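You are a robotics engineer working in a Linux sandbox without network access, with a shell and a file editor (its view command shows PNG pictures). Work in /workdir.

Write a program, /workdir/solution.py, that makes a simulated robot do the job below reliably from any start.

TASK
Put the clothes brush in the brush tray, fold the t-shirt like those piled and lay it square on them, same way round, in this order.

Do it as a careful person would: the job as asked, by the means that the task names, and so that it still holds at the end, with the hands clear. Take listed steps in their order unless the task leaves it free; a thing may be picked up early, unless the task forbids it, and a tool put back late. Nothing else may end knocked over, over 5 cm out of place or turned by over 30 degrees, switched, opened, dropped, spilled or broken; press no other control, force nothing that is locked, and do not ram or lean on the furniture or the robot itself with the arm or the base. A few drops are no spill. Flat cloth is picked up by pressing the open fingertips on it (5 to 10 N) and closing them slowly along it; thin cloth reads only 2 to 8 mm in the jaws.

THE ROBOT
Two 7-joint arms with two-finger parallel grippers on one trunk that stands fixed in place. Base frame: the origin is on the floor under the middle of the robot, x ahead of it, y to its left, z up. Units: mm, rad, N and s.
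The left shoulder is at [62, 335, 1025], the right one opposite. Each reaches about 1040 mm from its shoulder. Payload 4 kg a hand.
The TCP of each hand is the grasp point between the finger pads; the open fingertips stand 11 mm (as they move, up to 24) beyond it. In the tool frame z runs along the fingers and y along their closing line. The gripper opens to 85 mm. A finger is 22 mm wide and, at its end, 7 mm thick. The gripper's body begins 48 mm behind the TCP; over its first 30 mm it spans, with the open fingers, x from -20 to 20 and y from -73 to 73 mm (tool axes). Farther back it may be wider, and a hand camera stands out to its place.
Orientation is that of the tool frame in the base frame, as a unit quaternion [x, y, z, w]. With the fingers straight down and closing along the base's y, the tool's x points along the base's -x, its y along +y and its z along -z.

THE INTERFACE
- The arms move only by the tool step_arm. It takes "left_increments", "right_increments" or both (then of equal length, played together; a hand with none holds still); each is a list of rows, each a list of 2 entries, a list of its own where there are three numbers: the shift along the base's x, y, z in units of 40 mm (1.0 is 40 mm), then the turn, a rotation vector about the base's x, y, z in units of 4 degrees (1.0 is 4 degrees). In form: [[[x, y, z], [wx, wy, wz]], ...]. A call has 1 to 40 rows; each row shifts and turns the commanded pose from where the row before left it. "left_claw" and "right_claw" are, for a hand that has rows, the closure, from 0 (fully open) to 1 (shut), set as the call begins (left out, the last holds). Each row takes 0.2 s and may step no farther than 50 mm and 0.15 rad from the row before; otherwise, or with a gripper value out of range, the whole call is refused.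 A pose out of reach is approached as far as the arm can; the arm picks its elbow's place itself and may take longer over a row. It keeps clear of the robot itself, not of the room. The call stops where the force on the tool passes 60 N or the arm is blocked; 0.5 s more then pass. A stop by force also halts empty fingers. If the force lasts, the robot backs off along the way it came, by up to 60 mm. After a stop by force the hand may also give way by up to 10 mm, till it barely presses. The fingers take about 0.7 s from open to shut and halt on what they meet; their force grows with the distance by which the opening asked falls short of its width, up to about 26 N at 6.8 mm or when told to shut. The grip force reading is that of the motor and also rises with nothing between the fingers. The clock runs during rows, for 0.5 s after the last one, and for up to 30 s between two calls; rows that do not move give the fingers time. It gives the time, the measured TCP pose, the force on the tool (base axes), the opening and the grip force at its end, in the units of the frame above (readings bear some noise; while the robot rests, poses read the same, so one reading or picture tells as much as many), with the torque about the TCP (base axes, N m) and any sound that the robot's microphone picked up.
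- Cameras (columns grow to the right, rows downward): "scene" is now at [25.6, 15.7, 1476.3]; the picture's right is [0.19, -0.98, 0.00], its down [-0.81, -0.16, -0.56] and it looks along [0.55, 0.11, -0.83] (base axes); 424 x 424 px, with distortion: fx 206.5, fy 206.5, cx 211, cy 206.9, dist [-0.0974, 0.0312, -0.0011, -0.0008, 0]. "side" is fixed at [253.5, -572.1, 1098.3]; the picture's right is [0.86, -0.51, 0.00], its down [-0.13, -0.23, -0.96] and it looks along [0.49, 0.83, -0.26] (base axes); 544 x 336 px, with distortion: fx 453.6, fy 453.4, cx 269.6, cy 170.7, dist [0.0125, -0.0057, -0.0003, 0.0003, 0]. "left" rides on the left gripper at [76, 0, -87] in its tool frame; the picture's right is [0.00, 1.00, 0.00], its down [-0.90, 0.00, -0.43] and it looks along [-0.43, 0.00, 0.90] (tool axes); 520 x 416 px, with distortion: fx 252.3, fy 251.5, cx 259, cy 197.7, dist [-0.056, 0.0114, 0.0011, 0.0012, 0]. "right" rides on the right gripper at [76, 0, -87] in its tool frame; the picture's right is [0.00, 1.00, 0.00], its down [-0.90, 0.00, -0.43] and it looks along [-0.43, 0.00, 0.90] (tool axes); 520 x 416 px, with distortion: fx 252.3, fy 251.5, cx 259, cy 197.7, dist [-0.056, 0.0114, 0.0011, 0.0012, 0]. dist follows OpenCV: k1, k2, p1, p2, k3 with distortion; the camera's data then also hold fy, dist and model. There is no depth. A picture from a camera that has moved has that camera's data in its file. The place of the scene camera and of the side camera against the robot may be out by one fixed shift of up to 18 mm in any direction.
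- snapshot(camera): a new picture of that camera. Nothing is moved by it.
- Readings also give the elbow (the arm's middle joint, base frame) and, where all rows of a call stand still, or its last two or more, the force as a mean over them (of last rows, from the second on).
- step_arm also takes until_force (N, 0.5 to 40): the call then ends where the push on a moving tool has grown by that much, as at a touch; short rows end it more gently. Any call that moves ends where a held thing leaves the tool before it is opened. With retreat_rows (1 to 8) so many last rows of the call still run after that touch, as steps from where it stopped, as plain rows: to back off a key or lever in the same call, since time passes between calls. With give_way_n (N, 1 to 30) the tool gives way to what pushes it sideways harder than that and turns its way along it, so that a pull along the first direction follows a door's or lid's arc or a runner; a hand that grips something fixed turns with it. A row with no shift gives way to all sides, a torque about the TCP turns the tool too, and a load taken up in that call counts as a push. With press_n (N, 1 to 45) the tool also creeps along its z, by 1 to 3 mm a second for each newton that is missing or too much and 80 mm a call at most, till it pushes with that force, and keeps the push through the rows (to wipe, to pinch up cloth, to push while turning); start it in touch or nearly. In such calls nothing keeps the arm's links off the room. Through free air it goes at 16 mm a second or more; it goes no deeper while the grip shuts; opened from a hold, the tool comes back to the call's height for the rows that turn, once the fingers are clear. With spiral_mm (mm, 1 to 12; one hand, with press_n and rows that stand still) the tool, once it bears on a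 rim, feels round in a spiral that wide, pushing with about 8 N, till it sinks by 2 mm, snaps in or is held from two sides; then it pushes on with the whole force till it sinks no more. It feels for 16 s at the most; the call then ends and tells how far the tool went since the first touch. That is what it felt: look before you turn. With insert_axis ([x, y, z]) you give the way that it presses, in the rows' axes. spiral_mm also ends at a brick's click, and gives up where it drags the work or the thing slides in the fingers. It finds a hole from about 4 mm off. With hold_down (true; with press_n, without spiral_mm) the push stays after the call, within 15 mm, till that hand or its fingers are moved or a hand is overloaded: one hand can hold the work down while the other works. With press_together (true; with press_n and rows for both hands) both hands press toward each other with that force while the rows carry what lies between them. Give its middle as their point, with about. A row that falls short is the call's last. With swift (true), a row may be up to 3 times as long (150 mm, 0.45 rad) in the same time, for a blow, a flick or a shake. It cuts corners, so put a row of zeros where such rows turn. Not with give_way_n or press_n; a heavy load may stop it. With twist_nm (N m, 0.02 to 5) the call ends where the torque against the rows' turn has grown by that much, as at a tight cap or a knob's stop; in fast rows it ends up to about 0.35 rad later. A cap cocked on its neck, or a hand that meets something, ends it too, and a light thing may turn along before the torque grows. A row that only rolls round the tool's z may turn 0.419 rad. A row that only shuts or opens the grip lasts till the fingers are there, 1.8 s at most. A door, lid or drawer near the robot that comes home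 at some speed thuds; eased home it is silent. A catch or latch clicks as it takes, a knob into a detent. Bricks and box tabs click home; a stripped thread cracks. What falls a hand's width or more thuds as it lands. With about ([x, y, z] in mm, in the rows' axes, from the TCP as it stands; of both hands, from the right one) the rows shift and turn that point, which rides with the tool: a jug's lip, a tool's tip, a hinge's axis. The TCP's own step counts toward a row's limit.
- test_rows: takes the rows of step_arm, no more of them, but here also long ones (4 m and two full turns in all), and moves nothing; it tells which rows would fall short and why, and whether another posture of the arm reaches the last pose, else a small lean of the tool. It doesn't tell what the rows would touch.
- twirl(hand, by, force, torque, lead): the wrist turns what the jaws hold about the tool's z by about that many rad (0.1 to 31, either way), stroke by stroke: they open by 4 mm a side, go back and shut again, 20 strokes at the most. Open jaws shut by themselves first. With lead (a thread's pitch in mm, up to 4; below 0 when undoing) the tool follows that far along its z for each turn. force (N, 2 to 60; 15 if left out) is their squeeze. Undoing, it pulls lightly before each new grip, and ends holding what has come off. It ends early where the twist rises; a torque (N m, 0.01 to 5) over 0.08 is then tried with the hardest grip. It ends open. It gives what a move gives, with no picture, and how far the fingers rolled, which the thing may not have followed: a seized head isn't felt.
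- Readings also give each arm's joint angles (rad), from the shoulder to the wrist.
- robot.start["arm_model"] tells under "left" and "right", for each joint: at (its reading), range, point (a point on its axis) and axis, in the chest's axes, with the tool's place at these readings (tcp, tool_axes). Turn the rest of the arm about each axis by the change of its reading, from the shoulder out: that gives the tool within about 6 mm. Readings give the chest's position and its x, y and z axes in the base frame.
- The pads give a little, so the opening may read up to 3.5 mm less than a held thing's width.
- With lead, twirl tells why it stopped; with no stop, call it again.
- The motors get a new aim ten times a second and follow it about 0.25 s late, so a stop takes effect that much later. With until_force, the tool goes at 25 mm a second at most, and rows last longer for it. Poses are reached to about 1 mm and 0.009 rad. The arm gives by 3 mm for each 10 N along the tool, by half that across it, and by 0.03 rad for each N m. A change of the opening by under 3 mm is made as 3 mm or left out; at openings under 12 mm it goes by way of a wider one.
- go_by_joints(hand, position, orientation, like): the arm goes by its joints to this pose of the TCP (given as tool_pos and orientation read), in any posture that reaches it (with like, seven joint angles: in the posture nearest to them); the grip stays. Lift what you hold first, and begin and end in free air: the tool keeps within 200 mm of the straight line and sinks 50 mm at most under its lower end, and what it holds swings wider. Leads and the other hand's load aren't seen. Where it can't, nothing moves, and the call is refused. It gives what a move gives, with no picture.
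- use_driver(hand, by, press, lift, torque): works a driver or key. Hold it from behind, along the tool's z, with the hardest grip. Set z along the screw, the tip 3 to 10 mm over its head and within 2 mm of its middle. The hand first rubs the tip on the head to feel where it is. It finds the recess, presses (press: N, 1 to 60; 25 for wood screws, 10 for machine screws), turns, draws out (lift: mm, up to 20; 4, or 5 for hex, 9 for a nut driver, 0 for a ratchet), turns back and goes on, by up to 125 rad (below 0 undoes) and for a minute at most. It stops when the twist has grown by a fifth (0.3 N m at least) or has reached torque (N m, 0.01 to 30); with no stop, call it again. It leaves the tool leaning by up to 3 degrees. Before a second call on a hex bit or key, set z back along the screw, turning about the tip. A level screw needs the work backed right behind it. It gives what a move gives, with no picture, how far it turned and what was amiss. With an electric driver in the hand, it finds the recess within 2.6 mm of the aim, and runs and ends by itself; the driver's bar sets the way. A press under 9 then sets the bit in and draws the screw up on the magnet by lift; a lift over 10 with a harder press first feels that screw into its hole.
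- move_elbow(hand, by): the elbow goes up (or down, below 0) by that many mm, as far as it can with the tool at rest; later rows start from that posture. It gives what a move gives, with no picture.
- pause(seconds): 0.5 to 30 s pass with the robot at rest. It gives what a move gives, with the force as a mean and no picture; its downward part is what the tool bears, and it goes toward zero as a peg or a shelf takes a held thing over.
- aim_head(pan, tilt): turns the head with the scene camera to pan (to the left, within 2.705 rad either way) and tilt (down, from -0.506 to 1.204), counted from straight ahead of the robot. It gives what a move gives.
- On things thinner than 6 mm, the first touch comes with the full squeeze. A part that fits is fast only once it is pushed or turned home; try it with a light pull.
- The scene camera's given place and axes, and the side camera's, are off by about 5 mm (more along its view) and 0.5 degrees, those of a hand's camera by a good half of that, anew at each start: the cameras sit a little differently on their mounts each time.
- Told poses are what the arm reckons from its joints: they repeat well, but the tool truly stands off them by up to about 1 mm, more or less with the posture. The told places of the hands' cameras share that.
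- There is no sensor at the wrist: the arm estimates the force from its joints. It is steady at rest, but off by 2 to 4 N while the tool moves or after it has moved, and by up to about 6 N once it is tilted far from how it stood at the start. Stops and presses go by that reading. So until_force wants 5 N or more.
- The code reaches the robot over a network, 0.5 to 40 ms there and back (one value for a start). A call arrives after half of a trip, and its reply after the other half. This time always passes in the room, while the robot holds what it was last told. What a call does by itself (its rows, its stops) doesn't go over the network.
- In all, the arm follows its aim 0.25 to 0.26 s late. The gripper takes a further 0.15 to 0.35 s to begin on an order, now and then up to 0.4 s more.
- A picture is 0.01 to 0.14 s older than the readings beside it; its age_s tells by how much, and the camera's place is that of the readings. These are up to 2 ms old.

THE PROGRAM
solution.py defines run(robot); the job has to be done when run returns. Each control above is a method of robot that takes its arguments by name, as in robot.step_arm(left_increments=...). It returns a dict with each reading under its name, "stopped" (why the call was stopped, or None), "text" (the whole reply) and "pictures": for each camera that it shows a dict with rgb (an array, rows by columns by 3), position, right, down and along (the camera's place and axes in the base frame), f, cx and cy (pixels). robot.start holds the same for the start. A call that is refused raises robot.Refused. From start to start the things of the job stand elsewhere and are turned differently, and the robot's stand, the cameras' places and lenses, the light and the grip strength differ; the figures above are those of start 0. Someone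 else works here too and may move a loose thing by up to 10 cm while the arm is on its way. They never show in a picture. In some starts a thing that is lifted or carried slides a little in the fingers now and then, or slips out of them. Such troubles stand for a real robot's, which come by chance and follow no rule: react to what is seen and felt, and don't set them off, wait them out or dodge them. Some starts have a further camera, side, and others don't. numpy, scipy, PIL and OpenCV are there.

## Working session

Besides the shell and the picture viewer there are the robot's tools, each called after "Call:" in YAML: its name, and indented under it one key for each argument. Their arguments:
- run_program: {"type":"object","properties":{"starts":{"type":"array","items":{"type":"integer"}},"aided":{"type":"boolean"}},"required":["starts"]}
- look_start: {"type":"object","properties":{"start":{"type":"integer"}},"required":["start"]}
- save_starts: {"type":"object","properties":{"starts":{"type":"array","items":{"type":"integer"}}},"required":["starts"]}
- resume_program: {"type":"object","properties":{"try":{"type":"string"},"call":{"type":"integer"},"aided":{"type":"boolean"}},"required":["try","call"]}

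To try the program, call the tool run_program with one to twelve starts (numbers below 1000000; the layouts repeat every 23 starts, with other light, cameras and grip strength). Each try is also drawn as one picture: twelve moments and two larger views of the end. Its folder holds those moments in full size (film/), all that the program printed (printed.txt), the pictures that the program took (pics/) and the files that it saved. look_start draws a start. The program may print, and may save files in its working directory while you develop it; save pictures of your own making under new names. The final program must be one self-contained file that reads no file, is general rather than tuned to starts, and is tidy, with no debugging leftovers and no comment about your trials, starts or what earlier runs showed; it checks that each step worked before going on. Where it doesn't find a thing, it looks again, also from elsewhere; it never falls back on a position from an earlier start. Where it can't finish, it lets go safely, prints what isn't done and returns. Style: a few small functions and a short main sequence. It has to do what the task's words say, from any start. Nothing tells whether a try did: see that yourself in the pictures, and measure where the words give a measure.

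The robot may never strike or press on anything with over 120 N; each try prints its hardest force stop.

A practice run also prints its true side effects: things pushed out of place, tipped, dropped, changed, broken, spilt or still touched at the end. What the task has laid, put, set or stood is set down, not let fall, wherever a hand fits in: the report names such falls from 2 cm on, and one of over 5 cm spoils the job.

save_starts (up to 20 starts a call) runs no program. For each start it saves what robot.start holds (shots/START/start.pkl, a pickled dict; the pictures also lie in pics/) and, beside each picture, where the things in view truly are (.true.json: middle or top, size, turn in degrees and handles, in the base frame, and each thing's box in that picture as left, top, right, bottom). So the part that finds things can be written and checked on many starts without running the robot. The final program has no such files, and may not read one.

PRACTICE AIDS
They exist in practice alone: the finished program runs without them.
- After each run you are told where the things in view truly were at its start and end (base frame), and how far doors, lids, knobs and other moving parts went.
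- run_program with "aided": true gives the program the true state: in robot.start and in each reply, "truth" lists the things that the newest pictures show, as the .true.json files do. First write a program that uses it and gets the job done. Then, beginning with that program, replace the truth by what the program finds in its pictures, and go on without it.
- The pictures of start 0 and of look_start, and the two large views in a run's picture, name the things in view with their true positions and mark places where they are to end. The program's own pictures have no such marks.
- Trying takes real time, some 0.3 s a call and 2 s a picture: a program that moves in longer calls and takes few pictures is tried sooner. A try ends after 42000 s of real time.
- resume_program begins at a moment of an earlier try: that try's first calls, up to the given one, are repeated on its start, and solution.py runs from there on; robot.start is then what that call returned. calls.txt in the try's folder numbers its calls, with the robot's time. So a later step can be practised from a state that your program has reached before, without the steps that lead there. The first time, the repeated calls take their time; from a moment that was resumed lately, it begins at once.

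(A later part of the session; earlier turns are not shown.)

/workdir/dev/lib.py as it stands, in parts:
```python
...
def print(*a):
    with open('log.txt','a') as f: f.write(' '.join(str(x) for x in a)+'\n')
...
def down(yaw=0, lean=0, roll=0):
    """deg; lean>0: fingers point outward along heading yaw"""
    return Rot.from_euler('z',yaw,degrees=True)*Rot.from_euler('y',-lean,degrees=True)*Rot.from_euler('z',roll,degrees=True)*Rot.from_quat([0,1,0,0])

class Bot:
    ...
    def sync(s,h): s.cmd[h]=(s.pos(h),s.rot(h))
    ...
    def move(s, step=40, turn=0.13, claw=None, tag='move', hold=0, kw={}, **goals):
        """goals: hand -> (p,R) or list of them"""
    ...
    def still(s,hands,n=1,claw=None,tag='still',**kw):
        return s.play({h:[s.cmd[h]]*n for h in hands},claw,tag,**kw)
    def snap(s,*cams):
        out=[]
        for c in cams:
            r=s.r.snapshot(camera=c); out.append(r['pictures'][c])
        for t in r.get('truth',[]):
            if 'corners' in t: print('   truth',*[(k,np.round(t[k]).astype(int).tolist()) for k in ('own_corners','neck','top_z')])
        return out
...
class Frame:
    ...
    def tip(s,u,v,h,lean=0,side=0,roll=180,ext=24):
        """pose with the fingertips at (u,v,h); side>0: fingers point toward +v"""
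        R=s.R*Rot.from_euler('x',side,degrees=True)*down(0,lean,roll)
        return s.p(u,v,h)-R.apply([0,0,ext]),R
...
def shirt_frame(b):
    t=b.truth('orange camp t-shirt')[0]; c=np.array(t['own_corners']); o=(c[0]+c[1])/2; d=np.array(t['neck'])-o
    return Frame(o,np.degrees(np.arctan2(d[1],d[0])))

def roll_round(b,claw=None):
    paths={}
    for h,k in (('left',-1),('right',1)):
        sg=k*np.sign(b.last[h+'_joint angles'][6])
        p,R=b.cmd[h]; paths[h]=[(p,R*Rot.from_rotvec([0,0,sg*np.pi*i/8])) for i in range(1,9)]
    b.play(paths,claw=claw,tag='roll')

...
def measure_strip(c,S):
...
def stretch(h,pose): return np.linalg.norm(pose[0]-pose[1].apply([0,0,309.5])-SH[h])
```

View /workdir/pics/a.png

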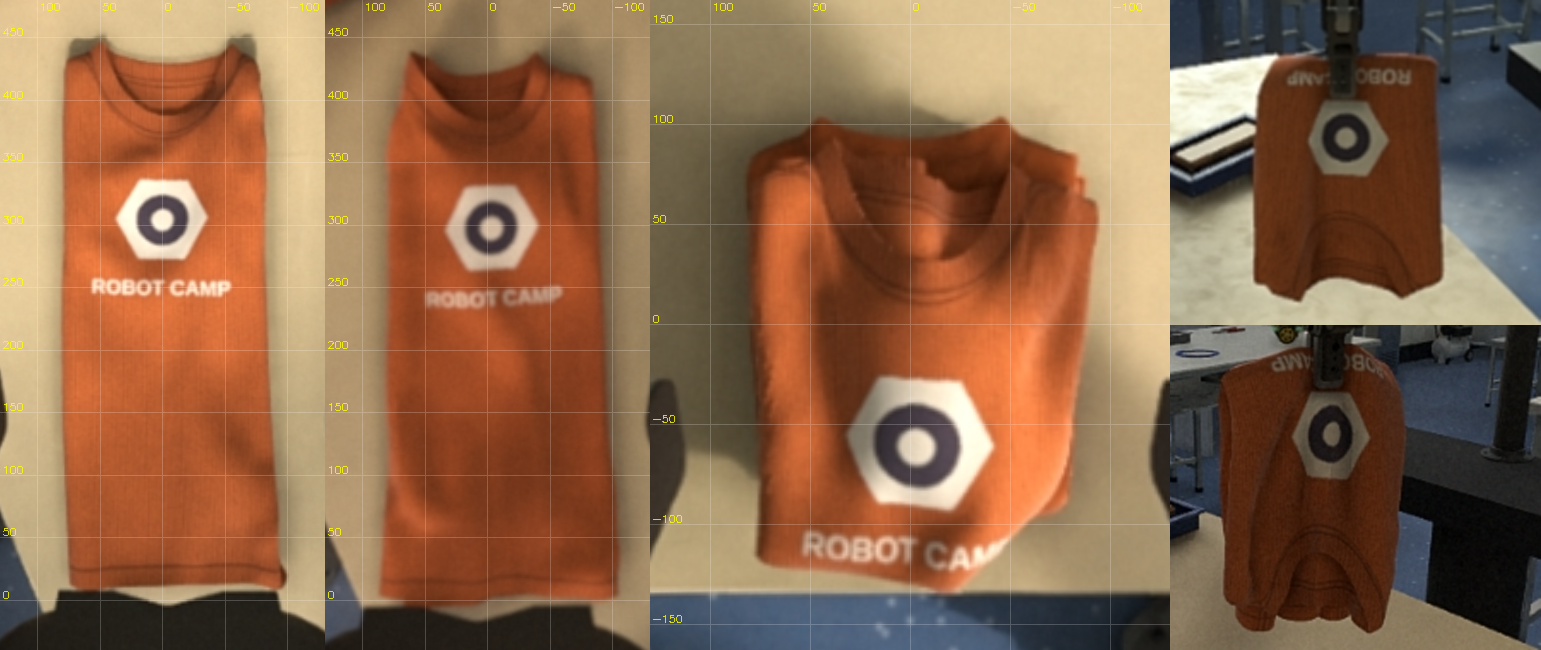

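View /workdir/pics/b.png

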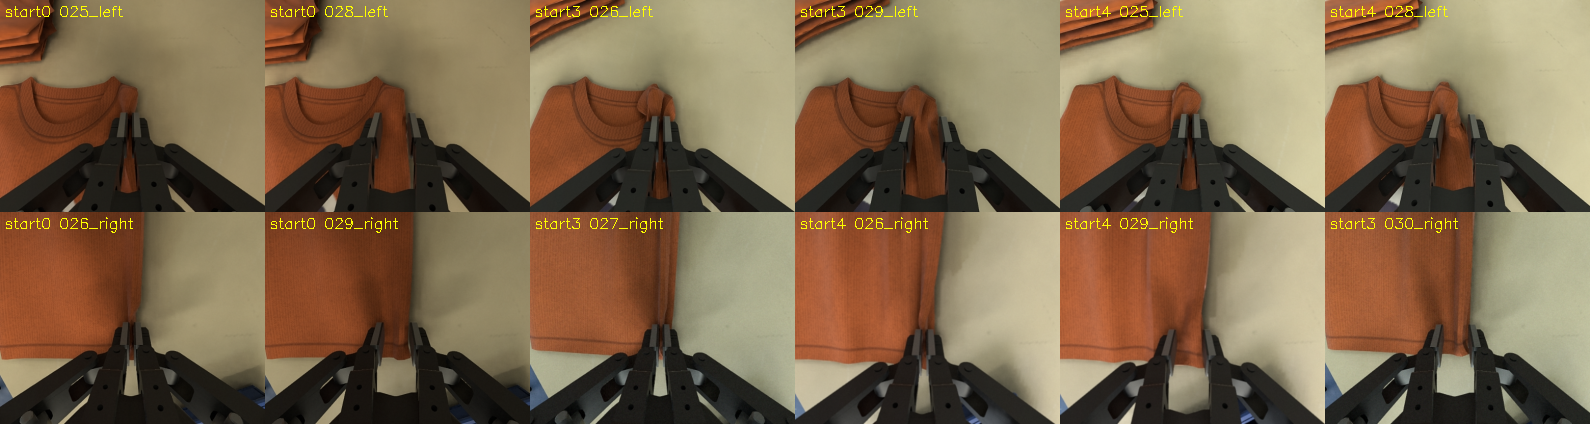

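```bash
cd /workdir; cat > dev/e5.py <<'EOF'
def things(b,cam='right'): return b.r.snapshot(camera=cam)['truth']
def brush(b):
    TT=b.r.start['truth']
    for n in range(3):
        t=[t for t in TT if t['name']=='clothes brush'][0]; B=Frame(t['centre'],t['yaw'])
        b.move(right=[B.tip(0,0,150,15)],claw=1-62/85,step=48); TT=things(b)
        t=[t for t in TT if t['name']=='clothes brush'][0]; B=Frame(t['centre'],t['yaw'])
        t=[t for t in TT+b.r.start['truth'] if 'top' in t and 'tray' in t['name']][0]; T=Frame(t['top'],t['yaw'])
        b.move(right=[B.tip(0,0,60,15),B.tip(0,0,11,15)],step=40)
        b.still(['right'],1,claw=1)
        b.move(right=[B.tip(0,0,50,15),T.tip(0,0,50,15),T.tip(0,0,25,15)],step=35,kw=dict(swift=False))
        if b.last['right_grip_width']>30: break
    b.move(right=[T.tip(0,0,10,15)],step=5,kw=dict(until_force=5))
    b.still(['right'],1,claw=1-50/85)
    b.move(right=[T.tip(0,0,200,15)],step=40)
def pile_frame(b,F):
    b.move(left=F.tip(120,330,280,15),step=48)
    t=max([t for t in things(b,'left') if t['name'].startswith('folded')],key=lambda t:t['centre'][2]); return Frame(t['centre'],t['yaw']+90)
def strip_frame(F,rot=62,uc=165,vc=0):
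    c=F.p(uc,vc,0); return Frame(Frame(c,F.yaw+rot).p(-223,0,0),F.yaw+rot)
def blend(A,B,k):
    return Frame(A.o+(B.o-A.o)*k,A.yaw+(B.yaw-A.yaw)*k)
def sides(b,F,S,C,lay,W=42,LL=44,LR=20,UL=388,UR=35):
    def pose(G,v,h,st=3,sd=0,dv=0,dh=0):
        return G.tip(UL+st,v+dv,h+dh+3,LL,sd),G.tip(UR,v,h,LR,sd)
    def path(pts,**k):
        P=[pose(*p) for p in pts]
        return b.move(left=[p[0] for p in P],right=[p[1] for p in P],**k)
    path([(F,-C,150,0),(F,-C,40,0)],step=48,claw=1-W/85)
    path([(F,-C,5,0)],step=20)
    b.still(['left','right'],2,claw=1,press_n=7,tag='shut')
    path([(F,-C,60,0)],step=30); b.sync('left'); b.sync('right')
    path([(blend(F,S,k),-C+40*k,60+295*k,3,-24*k) for k in np.arange(1,9)/8],step=48)
    path([(S,-45,335,3,-22)]+[(S,v,h,3,sd,dv,dh) for v,h,sd,dv,dh in lay],step=28)
    b.snap('left','right')
    b.still(['left','right'],1,claw=0.7)
    v=lay[-1][0]
    path([(S,v-27,20,3,-5),(S,v-42,120,3,-20)],step=30)
    R=down(65,80,180)
    b.move(left=S.tip(223,0,260,25),right=(np.array([560,-90,960.]),R),step=48,claw=0)
LAYS=[[(93,191,0,-16,16),(-72,12,0,0,0)],
      [(90,200,0,-16,16),(78,135,0,-10,0),(-72,12,0,0,0)],
      [(85,205,0,-16,16),(75,135,10,-10,0),(10,62,0,0,0),(-80,12,0,0,0)],
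      [(93,191,0,-16,16),(15,70,0,0,0),(-80,12,0,0,0)]]
def run(robot):
    b=Bot(robot); F=shirt_frame(b); S=strip_frame(F)
    k={206.5:0,182.0:1,190.5:2,223.4:3,227.8:4,195.1:5,205.0:6,207.4:7}[robot.start['pictures']['scene']['f']]
    mode,H=[('side',110),('side',140),('collar',110),('collar',140),('hang',230),('side',90),('collar',125),('side',125)][k]; print('variant',k,mode,H,k%4)
    roll_round(b); P=pile_frame(b,F); print('pile',P.o,P.yaw); brush(b); sides(b,F,S,97,LAYS[k%4])
    print('S',S.o,S.yaw)
    S=measure_strip(b.snap('left')[0],S)
    G=Frame(S.p(218,0,0),S.yaw-90)
    b.move(left=[G.tip(0,0,100),G.tip(0,0,30)],step=48)
    b.move(left=G.tip(0,0,8,ext=11),step=15)
    for c in (0.25,0.5): b.still(['left'],1,claw=c,press_n=7)
    b.still(['left'],2,claw=1,press_n=7,tag='shut2')
    b.snap('left','right')
    b.move(left=G.tip(0,0,50),step=25); b.sync('left')
    b.move(left=G.tip(0,0,H),step=25)
    b.snap('right')
    Q=Frame(P.o,P.yaw-90)
    def at(p,yaw,h):
        for sd in range(0,70,5):
            T=Frame(p,yaw-90).tip(0,0,h,0,sd)
            if stretch('left',T)<705: break
        return T
    if mode=='side':
        E=P.p(135+180-H,0,0); M=P.p(135+180-H,-170,0); p=G.o.copy(); yaw=S.yaw; pts=[]
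        while True:
            d=M-p; goal=np.degrees(np.arctan2(d[1],d[0]))-90
            if yaw<=goal: break
            yaw-=6; p=p+7*np.array([-np.sin(np.radians(yaw)),np.cos(np.radians(yaw)),0]); pts.append(at(p,yaw,H))
        b.move(left=pts,step=25); b.snap('right')
        pts=[at(p+(M-p)*t,yaw+(P.yaw-yaw)*0.5*t,H) for t in np.arange(1,9)/8]+[at(M+(E-M)*t,P.yaw+(yaw-P.yaw)*0.5*(1-t),H) for t in np.arange(1,5)/4]
        b.move(left=pts,step=28)
    elif mode=='collar':
        d=80; A=P.p(130+(180-H),0,0); M=P.p(130+(180-H)+30,-170,0)
        pts=[at(G.o+(M-G.o)*t,S.yaw+(np.degrees(np.arctan2(*(M-G.o)[1::-1]))-S.yaw)*min(1,2*t),H) for t in np.arange(1,9)/8]
        b.move(left=pts,step=28); b.snap('right')
        y0=np.degrees(np.arctan2(*(M-G.o)[1::-1])); y1=P.yaw+70
        B=Frame(A,y1).p(d,0,0)
        pts=[at(M+(B-M)*t,y0+(y1-y0)*t,H) for t in np.arange(1,5)/4]+[at(Frame(A,y).p(d,0,0),y,H) for y in np.linspace(y1,P.yaw,8)[1:]]
        b.move(left=pts,step=25,kw=dict(swift=False))
    else:
        E=P.p(260,0,0)
        b.move(left=[at(G.o+(E-G.o)*t,S.yaw+(P.yaw-S.yaw)*t,H) for t in np.arange(1,9)/8],step=30); b.snap('right'); H=100
    b.snap('right','left')
    b.move(left=[at(P.p(u,0,0),P.yaw,H+10) for u in (150,100)],step=22)
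    b.snap('right')
    b.move(left=[Q.tip(0,20,(H+70)/2,0,35),Q.tip(0,-72,60,0,50)],step=22)
    b.snap('right','left')
    p,R=b.cmd['left']; up=Q.R.apply([0,np.cos(np.radians(50)),np.sin(np.radians(50))])
    b.move(left=(p+up*20,R),step=6,claw=0.35,hold=2)
    b.move(left=[(p+up*25-R.apply([0,0,70]),R),P.tip(0,0,280,25)],step=35)
    b.still(['left'],1,claw=0)
    b.snap('right','left')
EOF
cat dev/lib.py dev/e5.py > solution.py
```

```text
(no output)
```

Call:
run_program:
  starts: [0,1,2,3,4,5,6,7]
  aided: true

```text
start 0: the program ran to its end; ended at 77 s after 48 calls; force stops 0; side effects: none; picture: runs/008_start0/film.png
truly, at the start (base frame, mm): clothes brush middle [692.0, 77.0, 754.0], turned 13.0 degrees; brush tray top [717.0, -78.0, 744.0], turned 9.0 degrees; orange camp t-shirt middle [704.0, 292.0, 742.0], its own corners (two of the hem, then the upper outer ends) [[441.0, 403.0, 742.0], [515.0, 78.0, 742.0], [872.0, 71.0, 743.0], [760.0, 563.0, 743.0]], the middle of its top edge [901.0, 337.0, 742.0], 100% lying open; folded camp t-shirt middle [538.0, 631.0, 771.0], turned -90.0 degrees; folded camp t-shirt middle [537.0, 620.0, 750.0], turned -92.0 degrees; brush tray middle [717.0, -78.0, 754.0], turned 9.0 degrees
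truly, at the end (base frame, mm): clothes brush middle [717.0, -77.0, 758.0], turned 9.0 degrees; brush tray top [717.0, -78.0, 744.0], turned 9.0 degrees; orange camp t-shirt middle [553.0, 626.0, 799.0], its own corners (two of the hem, then the upper outer ends) [[615.0, 592.0, 790.0], [640.0, 553.0, 772.0], [602.0, 667.0, 794.0], [633.0, 621.0, 793.0]], the middle of its top edge [653.0, 618.0, 796.0], 25% lying open; brush tray middle [717.0, -78.0, 754.0], turned 9.0 degrees; folded camp t-shirt middle [538.0, 631.0, 771.0], turned -90.0 degrees; folded camp t-shirt middle [537.0, 620.0, 750.0], turned -92.0 degrees

start 1: the program ran to its end; ended at 80 s after 48 calls; force stops 0; side effects: none; picture: runs/008_start1/film.png
truly, at the start (base frame, mm): clothes brush middle [637.0, -26.0, 754.0], turned -10.0 degrees; brush tray top [696.0, -207.0, 744.0], turned 29.0 degrees; orange camp t-shirt middle [745.0, 199.0, 742.0], its own corners (two of the hem, then the upper outer ends) [[502.0, 349.0, 742.0], [526.0, 16.0, 742.0], [877.0, -45.0, 743.0], [842.0, 458.0, 743.0]], the middle of its top edge [947.0, 213.0, 742.0], 100% lying open; brush tray middle [696.0, -207.0, 754.0], turned 29.0 degrees
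truly, at the end (base frame, mm): clothes brush middle [696.0, -207.0, 758.0], turned 29.0 degrees; brush tray top [696.0, -207.0, 744.0], turned 29.0 degrees; orange camp t-shirt middle [611.0, 600.0, 797.0], its own corners (two of the hem, then the upper outer ends) [[720.0, 610.0, 801.0], [724.0, 551.0, 791.0], [641.0, 627.0, 802.0], [626.0, 541.0, 796.0]], the middle of its top edge [716.0, 593.0, 795.0], 26% lying open; folded camp t-shirt middle [612.0, 612.0, 771.0], turned -86.0 degrees; brush tray middle [696.0, -207.0, 754.0], turned 29.0 degrees; folded camp t-shirt middle [611.0, 602.0, 750.0], turned -89.0 degrees

start 2: the program ran to its end; ended at 82 s after 48 calls; force stops 0; side effects: none; picture: runs/008_start2/film.png
truly, at the start (base frame, mm): clothes brush middle [629.0, 30.0, 754.0], turned 20.0 degrees; brush tray top [631.0, -128.0, 744.0], turned 6.0 degrees; orange camp t-shirt middle [751.0, 259.0, 742.0], its own corners (two of the hem, then the upper outer ends) [[512.0, 416.0, 742.0], [527.0, 83.0, 742.0], [876.0, 12.0, 743.0], [854.0, 517.0, 743.0]], the middle of its top edge [953.0, 268.0, 742.0], 100% lying open; brush tray middle [631.0, -128.0, 754.0], turned 6.0 degrees; folded camp t-shirt middle [645.0, 635.0, 771.0], turned -73.0 degrees; folded camp t-shirt middle [648.0, 633.0, 750.0], turned -76.0 degrees
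truly, at the end (base frame, mm): clothes brush middle [630.0, -129.0, 758.0], turned 6.0 degrees; brush tray top [631.0, -128.0, 744.0], turned 6.0 degrees; orange camp t-shirt middle [645.0, 634.0, 799.0], its own corners (two of the hem, then the upper outer ends) [[743.0, 624.0, 791.0], [748.0, 603.0, 785.0], [657.0, 687.0, 794.0], [693.0, 597.0, 810.0]], the middle of its top edge [741.0, 682.0, 793.0], 25% lying open; brush tray middle [631.0, -128.0, 754.0], turned 6.0 degrees; folded camp t-shirt middle [645.0, 635.0, 771.0], turned -73.0 degrees; folded camp t-shirt middle [648.0, 633.0, 750.0], turned -76.0 degrees

start 3: the program ran to its end; ended at 86 s after 48 calls; force stops 0; side effects: none; picture: runs/008_start3/film.png
truly, at the start (base frame, mm): clothes brush middle [636.0, -42.0, 754.0], turned 30.0 degrees; brush tray top [724.0, -218.0, 744.0], turned 23.0 degrees; orange camp t-shirt middle [757.0, 196.0, 742.0], its own corners (two of the hem, then the upper outer ends) [[501.0, 323.0, 742.0], [554.0, -5.0, 742.0], [910.0, -35.0, 743.0], [830.0, 463.0, 743.0]], the middle of its top edge [957.0, 228.0, 742.0], 100% lying open; brush tray middle [724.0, -218.0, 754.0], turned 23.0 degrees
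truly, at the end (base frame, mm): clothes brush middle [724.0, -218.0, 758.0], turned 23.0 degrees; brush tray top [724.0, -218.0, 744.0], turned 23.0 degrees; orange camp t-shirt middle [659.0, 599.0, 800.0], its own corners (two of the hem, then the upper outer ends) [[745.0, 623.0, 795.0], [779.0, 611.0, 789.0], [705.0, 652.0, 806.0], [719.0, 609.0, 801.0]], the middle of its top edge [742.0, 658.0, 804.0], 26% lying open; folded camp t-shirt middle [650.0, 598.0, 771.0], turned -63.0 degrees; folded camp t-shirt middle [652.0, 594.0, 750.0], turned -65.0 degrees; brush tray middle [724.0, -218.0, 754.0], turned 23.0 degrees

start 4: the program ran to its end; ended at 80 s after 47 calls; force stops 0; side effects: none; picture: runs/008_start4/film.png
truly, at the start (base frame, mm): clothes brush middle [651.0, -50.0, 754.0], turned -3.0 degrees; brush tray top [688.0, -160.0, 744.0], turned 19.0 degrees; orange camp t-shirt middle [730.0, 200.0, 742.0], its own corners (two of the hem, then the upper outer ends) [[471.0, 318.0, 742.0], [535.0, -9.0, 742.0], [892.0, -26.0, 743.0], [794.0, 469.0, 743.0]], the middle of its top edge [929.0, 239.0, 742.0], 100% lying open; brush tray middle [688.0, -160.0, 754.0], turned 19.0 degrees; folded camp t-shirt middle [627.0, 575.0, 771.0], turned -77.0 degrees; folded camp t-shirt middle [627.0, 566.0, 750.0], turned -80.0 degrees
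truly, at the end (base frame, mm): clothes brush middle [688.0, -160.0, 758.0], turned 19.0 degrees; brush tray top [688.0, -160.0, 744.0], turned 19.0 degrees; orange camp t-shirt middle [657.0, 590.0, 787.0], its own corners (two of the hem, then the upper outer ends) [[745.0, 611.0, 742.0], [747.0, 561.0, 742.0], [750.0, 587.0, 753.0], [709.0, 697.0, 741.0]], the middle of its top edge [733.0, 566.0, 773.0], 25% lying open; brush tray middle [688.0, -160.0, 754.0], turned 19.0 degrees; folded camp t-shirt middle [547.0, 555.0, 771.0], turned -79.0 degrees; folded camp t-shirt middle [603.0, 559.0, 750.0], turned -80.0 degrees

start 5: the program ran to its end; ended at 81 s after 48 calls; force stops 0; side effects: none; picture: runs/008_start5/film.png
truly, at the start (base frame, mm): clothes brush middle [650.0, -92.0, 754.0], turned -6.0 degrees; brush tray top [682.0, -252.0, 744.0], turned -4.0 degrees; orange camp t-shirt middle [744.0, 159.0, 742.0], its own corners (two of the hem, then the upper outer ends) [[491.0, 291.0, 742.0], [539.0, -39.0, 742.0], [894.0, -75.0, 743.0], [822.0, 425.0, 743.0]], the middle of its top edge [945.0, 187.0, 742.0], 100% lying open; brush tray middle [682.0, -252.0, 754.0], turned -4.0 degrees
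truly, at the end (base frame, mm): clothes brush middle [683.0, -253.0, 758.0], turned -4.0 degrees; orange camp t-shirt middle [657.0, 526.0, 798.0], its own corners (two of the hem, then the upper outer ends) [[762.0, 532.0, 789.0], [776.0, 500.0, 787.0], [672.0, 557.0, 803.0], [698.0, 473.0, 796.0]], the middle of its top edge [747.0, 558.0, 795.0], 23% lying open; folded camp t-shirt middle [633.0, 531.0, 771.0], turned -75.0 degrees; brush tray middle [682.0, -252.0, 754.0], turned -4.0 degrees; folded camp t-shirt middle [642.0, 529.0, 750.0], turned -79.0 degrees

start 6: the program crashed; ended at 79 s after 45 calls; force stops 0; side effects: none; picture: runs/008_start6/film.png
truly, at the start (base frame, mm): clothes brush middle [628.0, -39.0, 754.0], turned 22.0 degrees; brush tray top [683.0, -145.0, 744.0], turned 5.0 degrees; orange camp t-shirt middle [735.0, 231.0, 742.0], its own corners (two of the hem, then the upper outer ends) [[471.0, 339.0, 742.0], [548.0, 15.0, 742.0], [905.0, 12.0, 743.0], [788.0, 503.0, 743.0]], the middle of its top edge [932.0, 278.0, 742.0], 100% lying open; folded camp t-shirt middle [555.0, 557.0, 771.0], turned -63.0 degrees; folded camp t-shirt middle [557.0, 555.0, 750.0], turned -66.0 degrees; brush tray middle [683.0, -145.0, 754.0], turned 5.0 degrees
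truly, at the end (base frame, mm): clothes brush middle [684.0, -145.0, 758.0], turned 5.0 degrees; brush tray top [683.0, -145.0, 744.0], turned 5.0 degrees; orange camp t-shirt middle [570.0, 563.0, 796.0], its own corners (two of the hem, then the upper outer ends) [[649.0, 585.0, 802.0], [674.0, 592.0, 795.0], [593.0, 627.0, 797.0], [636.0, 562.0, 805.0]], the middle of its top edge [659.0, 612.0, 791.0], 25% lying open; folded camp t-shirt middle [555.0, 557.0, 771.0], turned -63.0 degrees; folded camp t-shirt middle [557.0, 555.0, 750.0], turned -66.0 degrees; brush tray middle [683.0, -145.0, 754.0], turned 5.0 degrees
Traceback (most recent call last):
  File "solution.py", line 210, in run
    b.move(left=[(p+up*25-R.apply([0,0,70]),R),P.tip(0,0,280,25)],step=35)
    ~~~~~~^^^^^^^^^^^^^^^^^^^^^^^^^^^^^^^^^^^^^^^^^^^^^^^^^^^^^^^^^^^^^^^^
  File "solution.py", line 61, in move
    return s.play(paths,claw,tag,**kw)
           ~~~~~~^^^^^^^^^^^^^^^^^^^^^
  File "solution.py", line 44, in play
    print(s.last['text']); raise RuntimeError('short '+h+' '+tag)
                           ^^^^^^^^^^^^^^^^^^^^^^^^^^^^^^^^^^^^^^
RuntimeError: short left move

start 7: the program ran to its end; ended at 86 s after 48 calls; force stops 0; side effects: none; picture: runs/008_start7/film.png
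truly, at the start (base frame, mm): clothes brush middle [606.0, -19.0, 754.0], turned -17.0 degrees; brush tray top [659.0, -162.0, 744.0], turned -6.0 degrees; orange camp t-shirt middle [761.0, 212.0, 742.0], its own corners (two of the hem, then the upper outer ends) [[523.0, 370.0, 742.0], [536.0, 37.0, 742.0], [885.0, -35.0, 743.0], [866.0, 469.0, 743.0]], the middle of its top edge [963.0, 220.0, 742.0], 100% lying open; brush tray middle [659.0, -162.0, 754.0], turned -6.0 degrees; folded camp t-shirt middle [679.0, 577.0, 771.0], turned -86.0 degrees; folded camp t-shirt middle [678.0, 569.0, 750.0], turned -89.0 degrees
truly, at the end (base frame, mm): clothes brush middle [659.0, -162.0, 758.0], turned -6.0 degrees; brush tray top [659.0, -162.0, 744.0], turned -6.0 degrees; orange camp t-shirt middle [684.0, 571.0, 801.0], its own corners (two of the hem, then the upper outer ends) [[779.0, 554.0, 804.0], [800.0, 543.0, 794.0], [707.0, 623.0, 800.0], [721.0, 535.0, 811.0]], the middle of its top edge [782.0, 581.0, 805.0], 24% lying open; brush tray middle [659.0, -162.0, 754.0], turned -6.0 degrees; folded camp t-shirt middle [677.0, 578.0, 771.0], turned -85.0 degrees; folded camp t-shirt middle [678.0, 569.0, 750.0], turned -89.0 degrees
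```

```bash
cd /workdir; for d in $(ls -d runs/* | tail -8); do echo $d; grep -h 'variant\|strip\|reach' $d/log.txt | cut -c1-220; grep wall $d/log.txt | tail -1 | cut -c1-40; done
```

```text
runs/008_start0
variant 0 side 110 0
strip hem 1 len 452 edges {20: (86, -94, 180), 80: (90, -90, 180), 150: (95, -89, 184), 220: (99, -90, 189), 280: (98, -91, 189), 340: (97, -90, 187), 390: (94, -91, 185)}
still t=77.4 wall=1407  | l [528.2, 631.
runs/008_start1
variant 1 side 140 1
strip hem 7 len 436 edges {20: (79, -92, 171), 80: (80, -90, 170), 150: (85, -91, 176), 220: (90, -92, 182), 280: (88, -90, 178), 340: (86, -89, 175), 390: (85, -92, 177)}
still t=79.8 wall=1432  | l [601.5, 611.
runs/008_start2
variant 2 collar 110 2
strip hem 4 len 441 edges {20: (65, -96, 161), 80: (71, -96, 167), 150: (76, -97, 173), 220: (80, -97, 177), 280: (81, -95, 176), 340: (80, -94, 174), 390: (80, -97, 177)}
still t=81.7 wall=1449  | l [635.4, 631.
runs/008_start3
variant 3 collar 140 3
strip hem 2 len 443 edges {20: (82, -93, 175), 80: (83, -93, 176), 150: (82, -94, 176), 220: (81, -95, 176), 280: (79, -96, 175), 340: (81, -99, 180), 390: (84, -99, 183)}
still t=85.6 wall=1602  | l [641.6, 593.
runs/008_start4
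variant 4 hang 230 0
strip hem 3 len 439 edges {20: (95, -89, 184), 80: (96, -86, 182), 150: (98, -86, 184), 220: (98, -89, 187), 280: (94, -89, 183), 340: (92, -89, 181), 390: (92, -90, 182)}
still t=79.7 wall=1341  | l [616.3, 572.
runs/008_start5
variant 5 side 90 1
strip hem 10 len 443 edges {20: (84, -87, 171), 80: (84, -85, 169), 150: (84, -84, 168), 220: (83, -85, 168), 280: (82, -86, 168), 340: (80, -85, 165), 390: (70, -86, 156)}
still t=81.3 wall=1518  | l [646.7, 533.
runs/008_start6
variant 6 collar 125 2
strip hem -2 len 447 edges {20: (68, -98, 166), 80: (72, -93, 165), 150: (77, -92, 169), 220: (82, -92, 174), 280: (82, -94, 176), 340: (82, -94, 176), 390: (82, -95, 177)}
left hand out of reach, approached as far as the arm can: row 2 (row 2: joint 4 at its end (1 is at the shoulder); short by 23.0 mm and 0.0 rad)
move t=79.3 wall=1547  | l [481.9, 518.4
runs/008_start7
variant 7 side 125 3
strip hem 1 len 440 edges {20: (74, -92, 166), 80: (80, -93, 173), 150: (83, -91, 174), 220: (87, -92, 179), 280: (86, -94, 180), 340: (86, -95, 181), 390: (86, -96, 182)}
still t=85.6 wall=1571  | l [667.8, 575.
```

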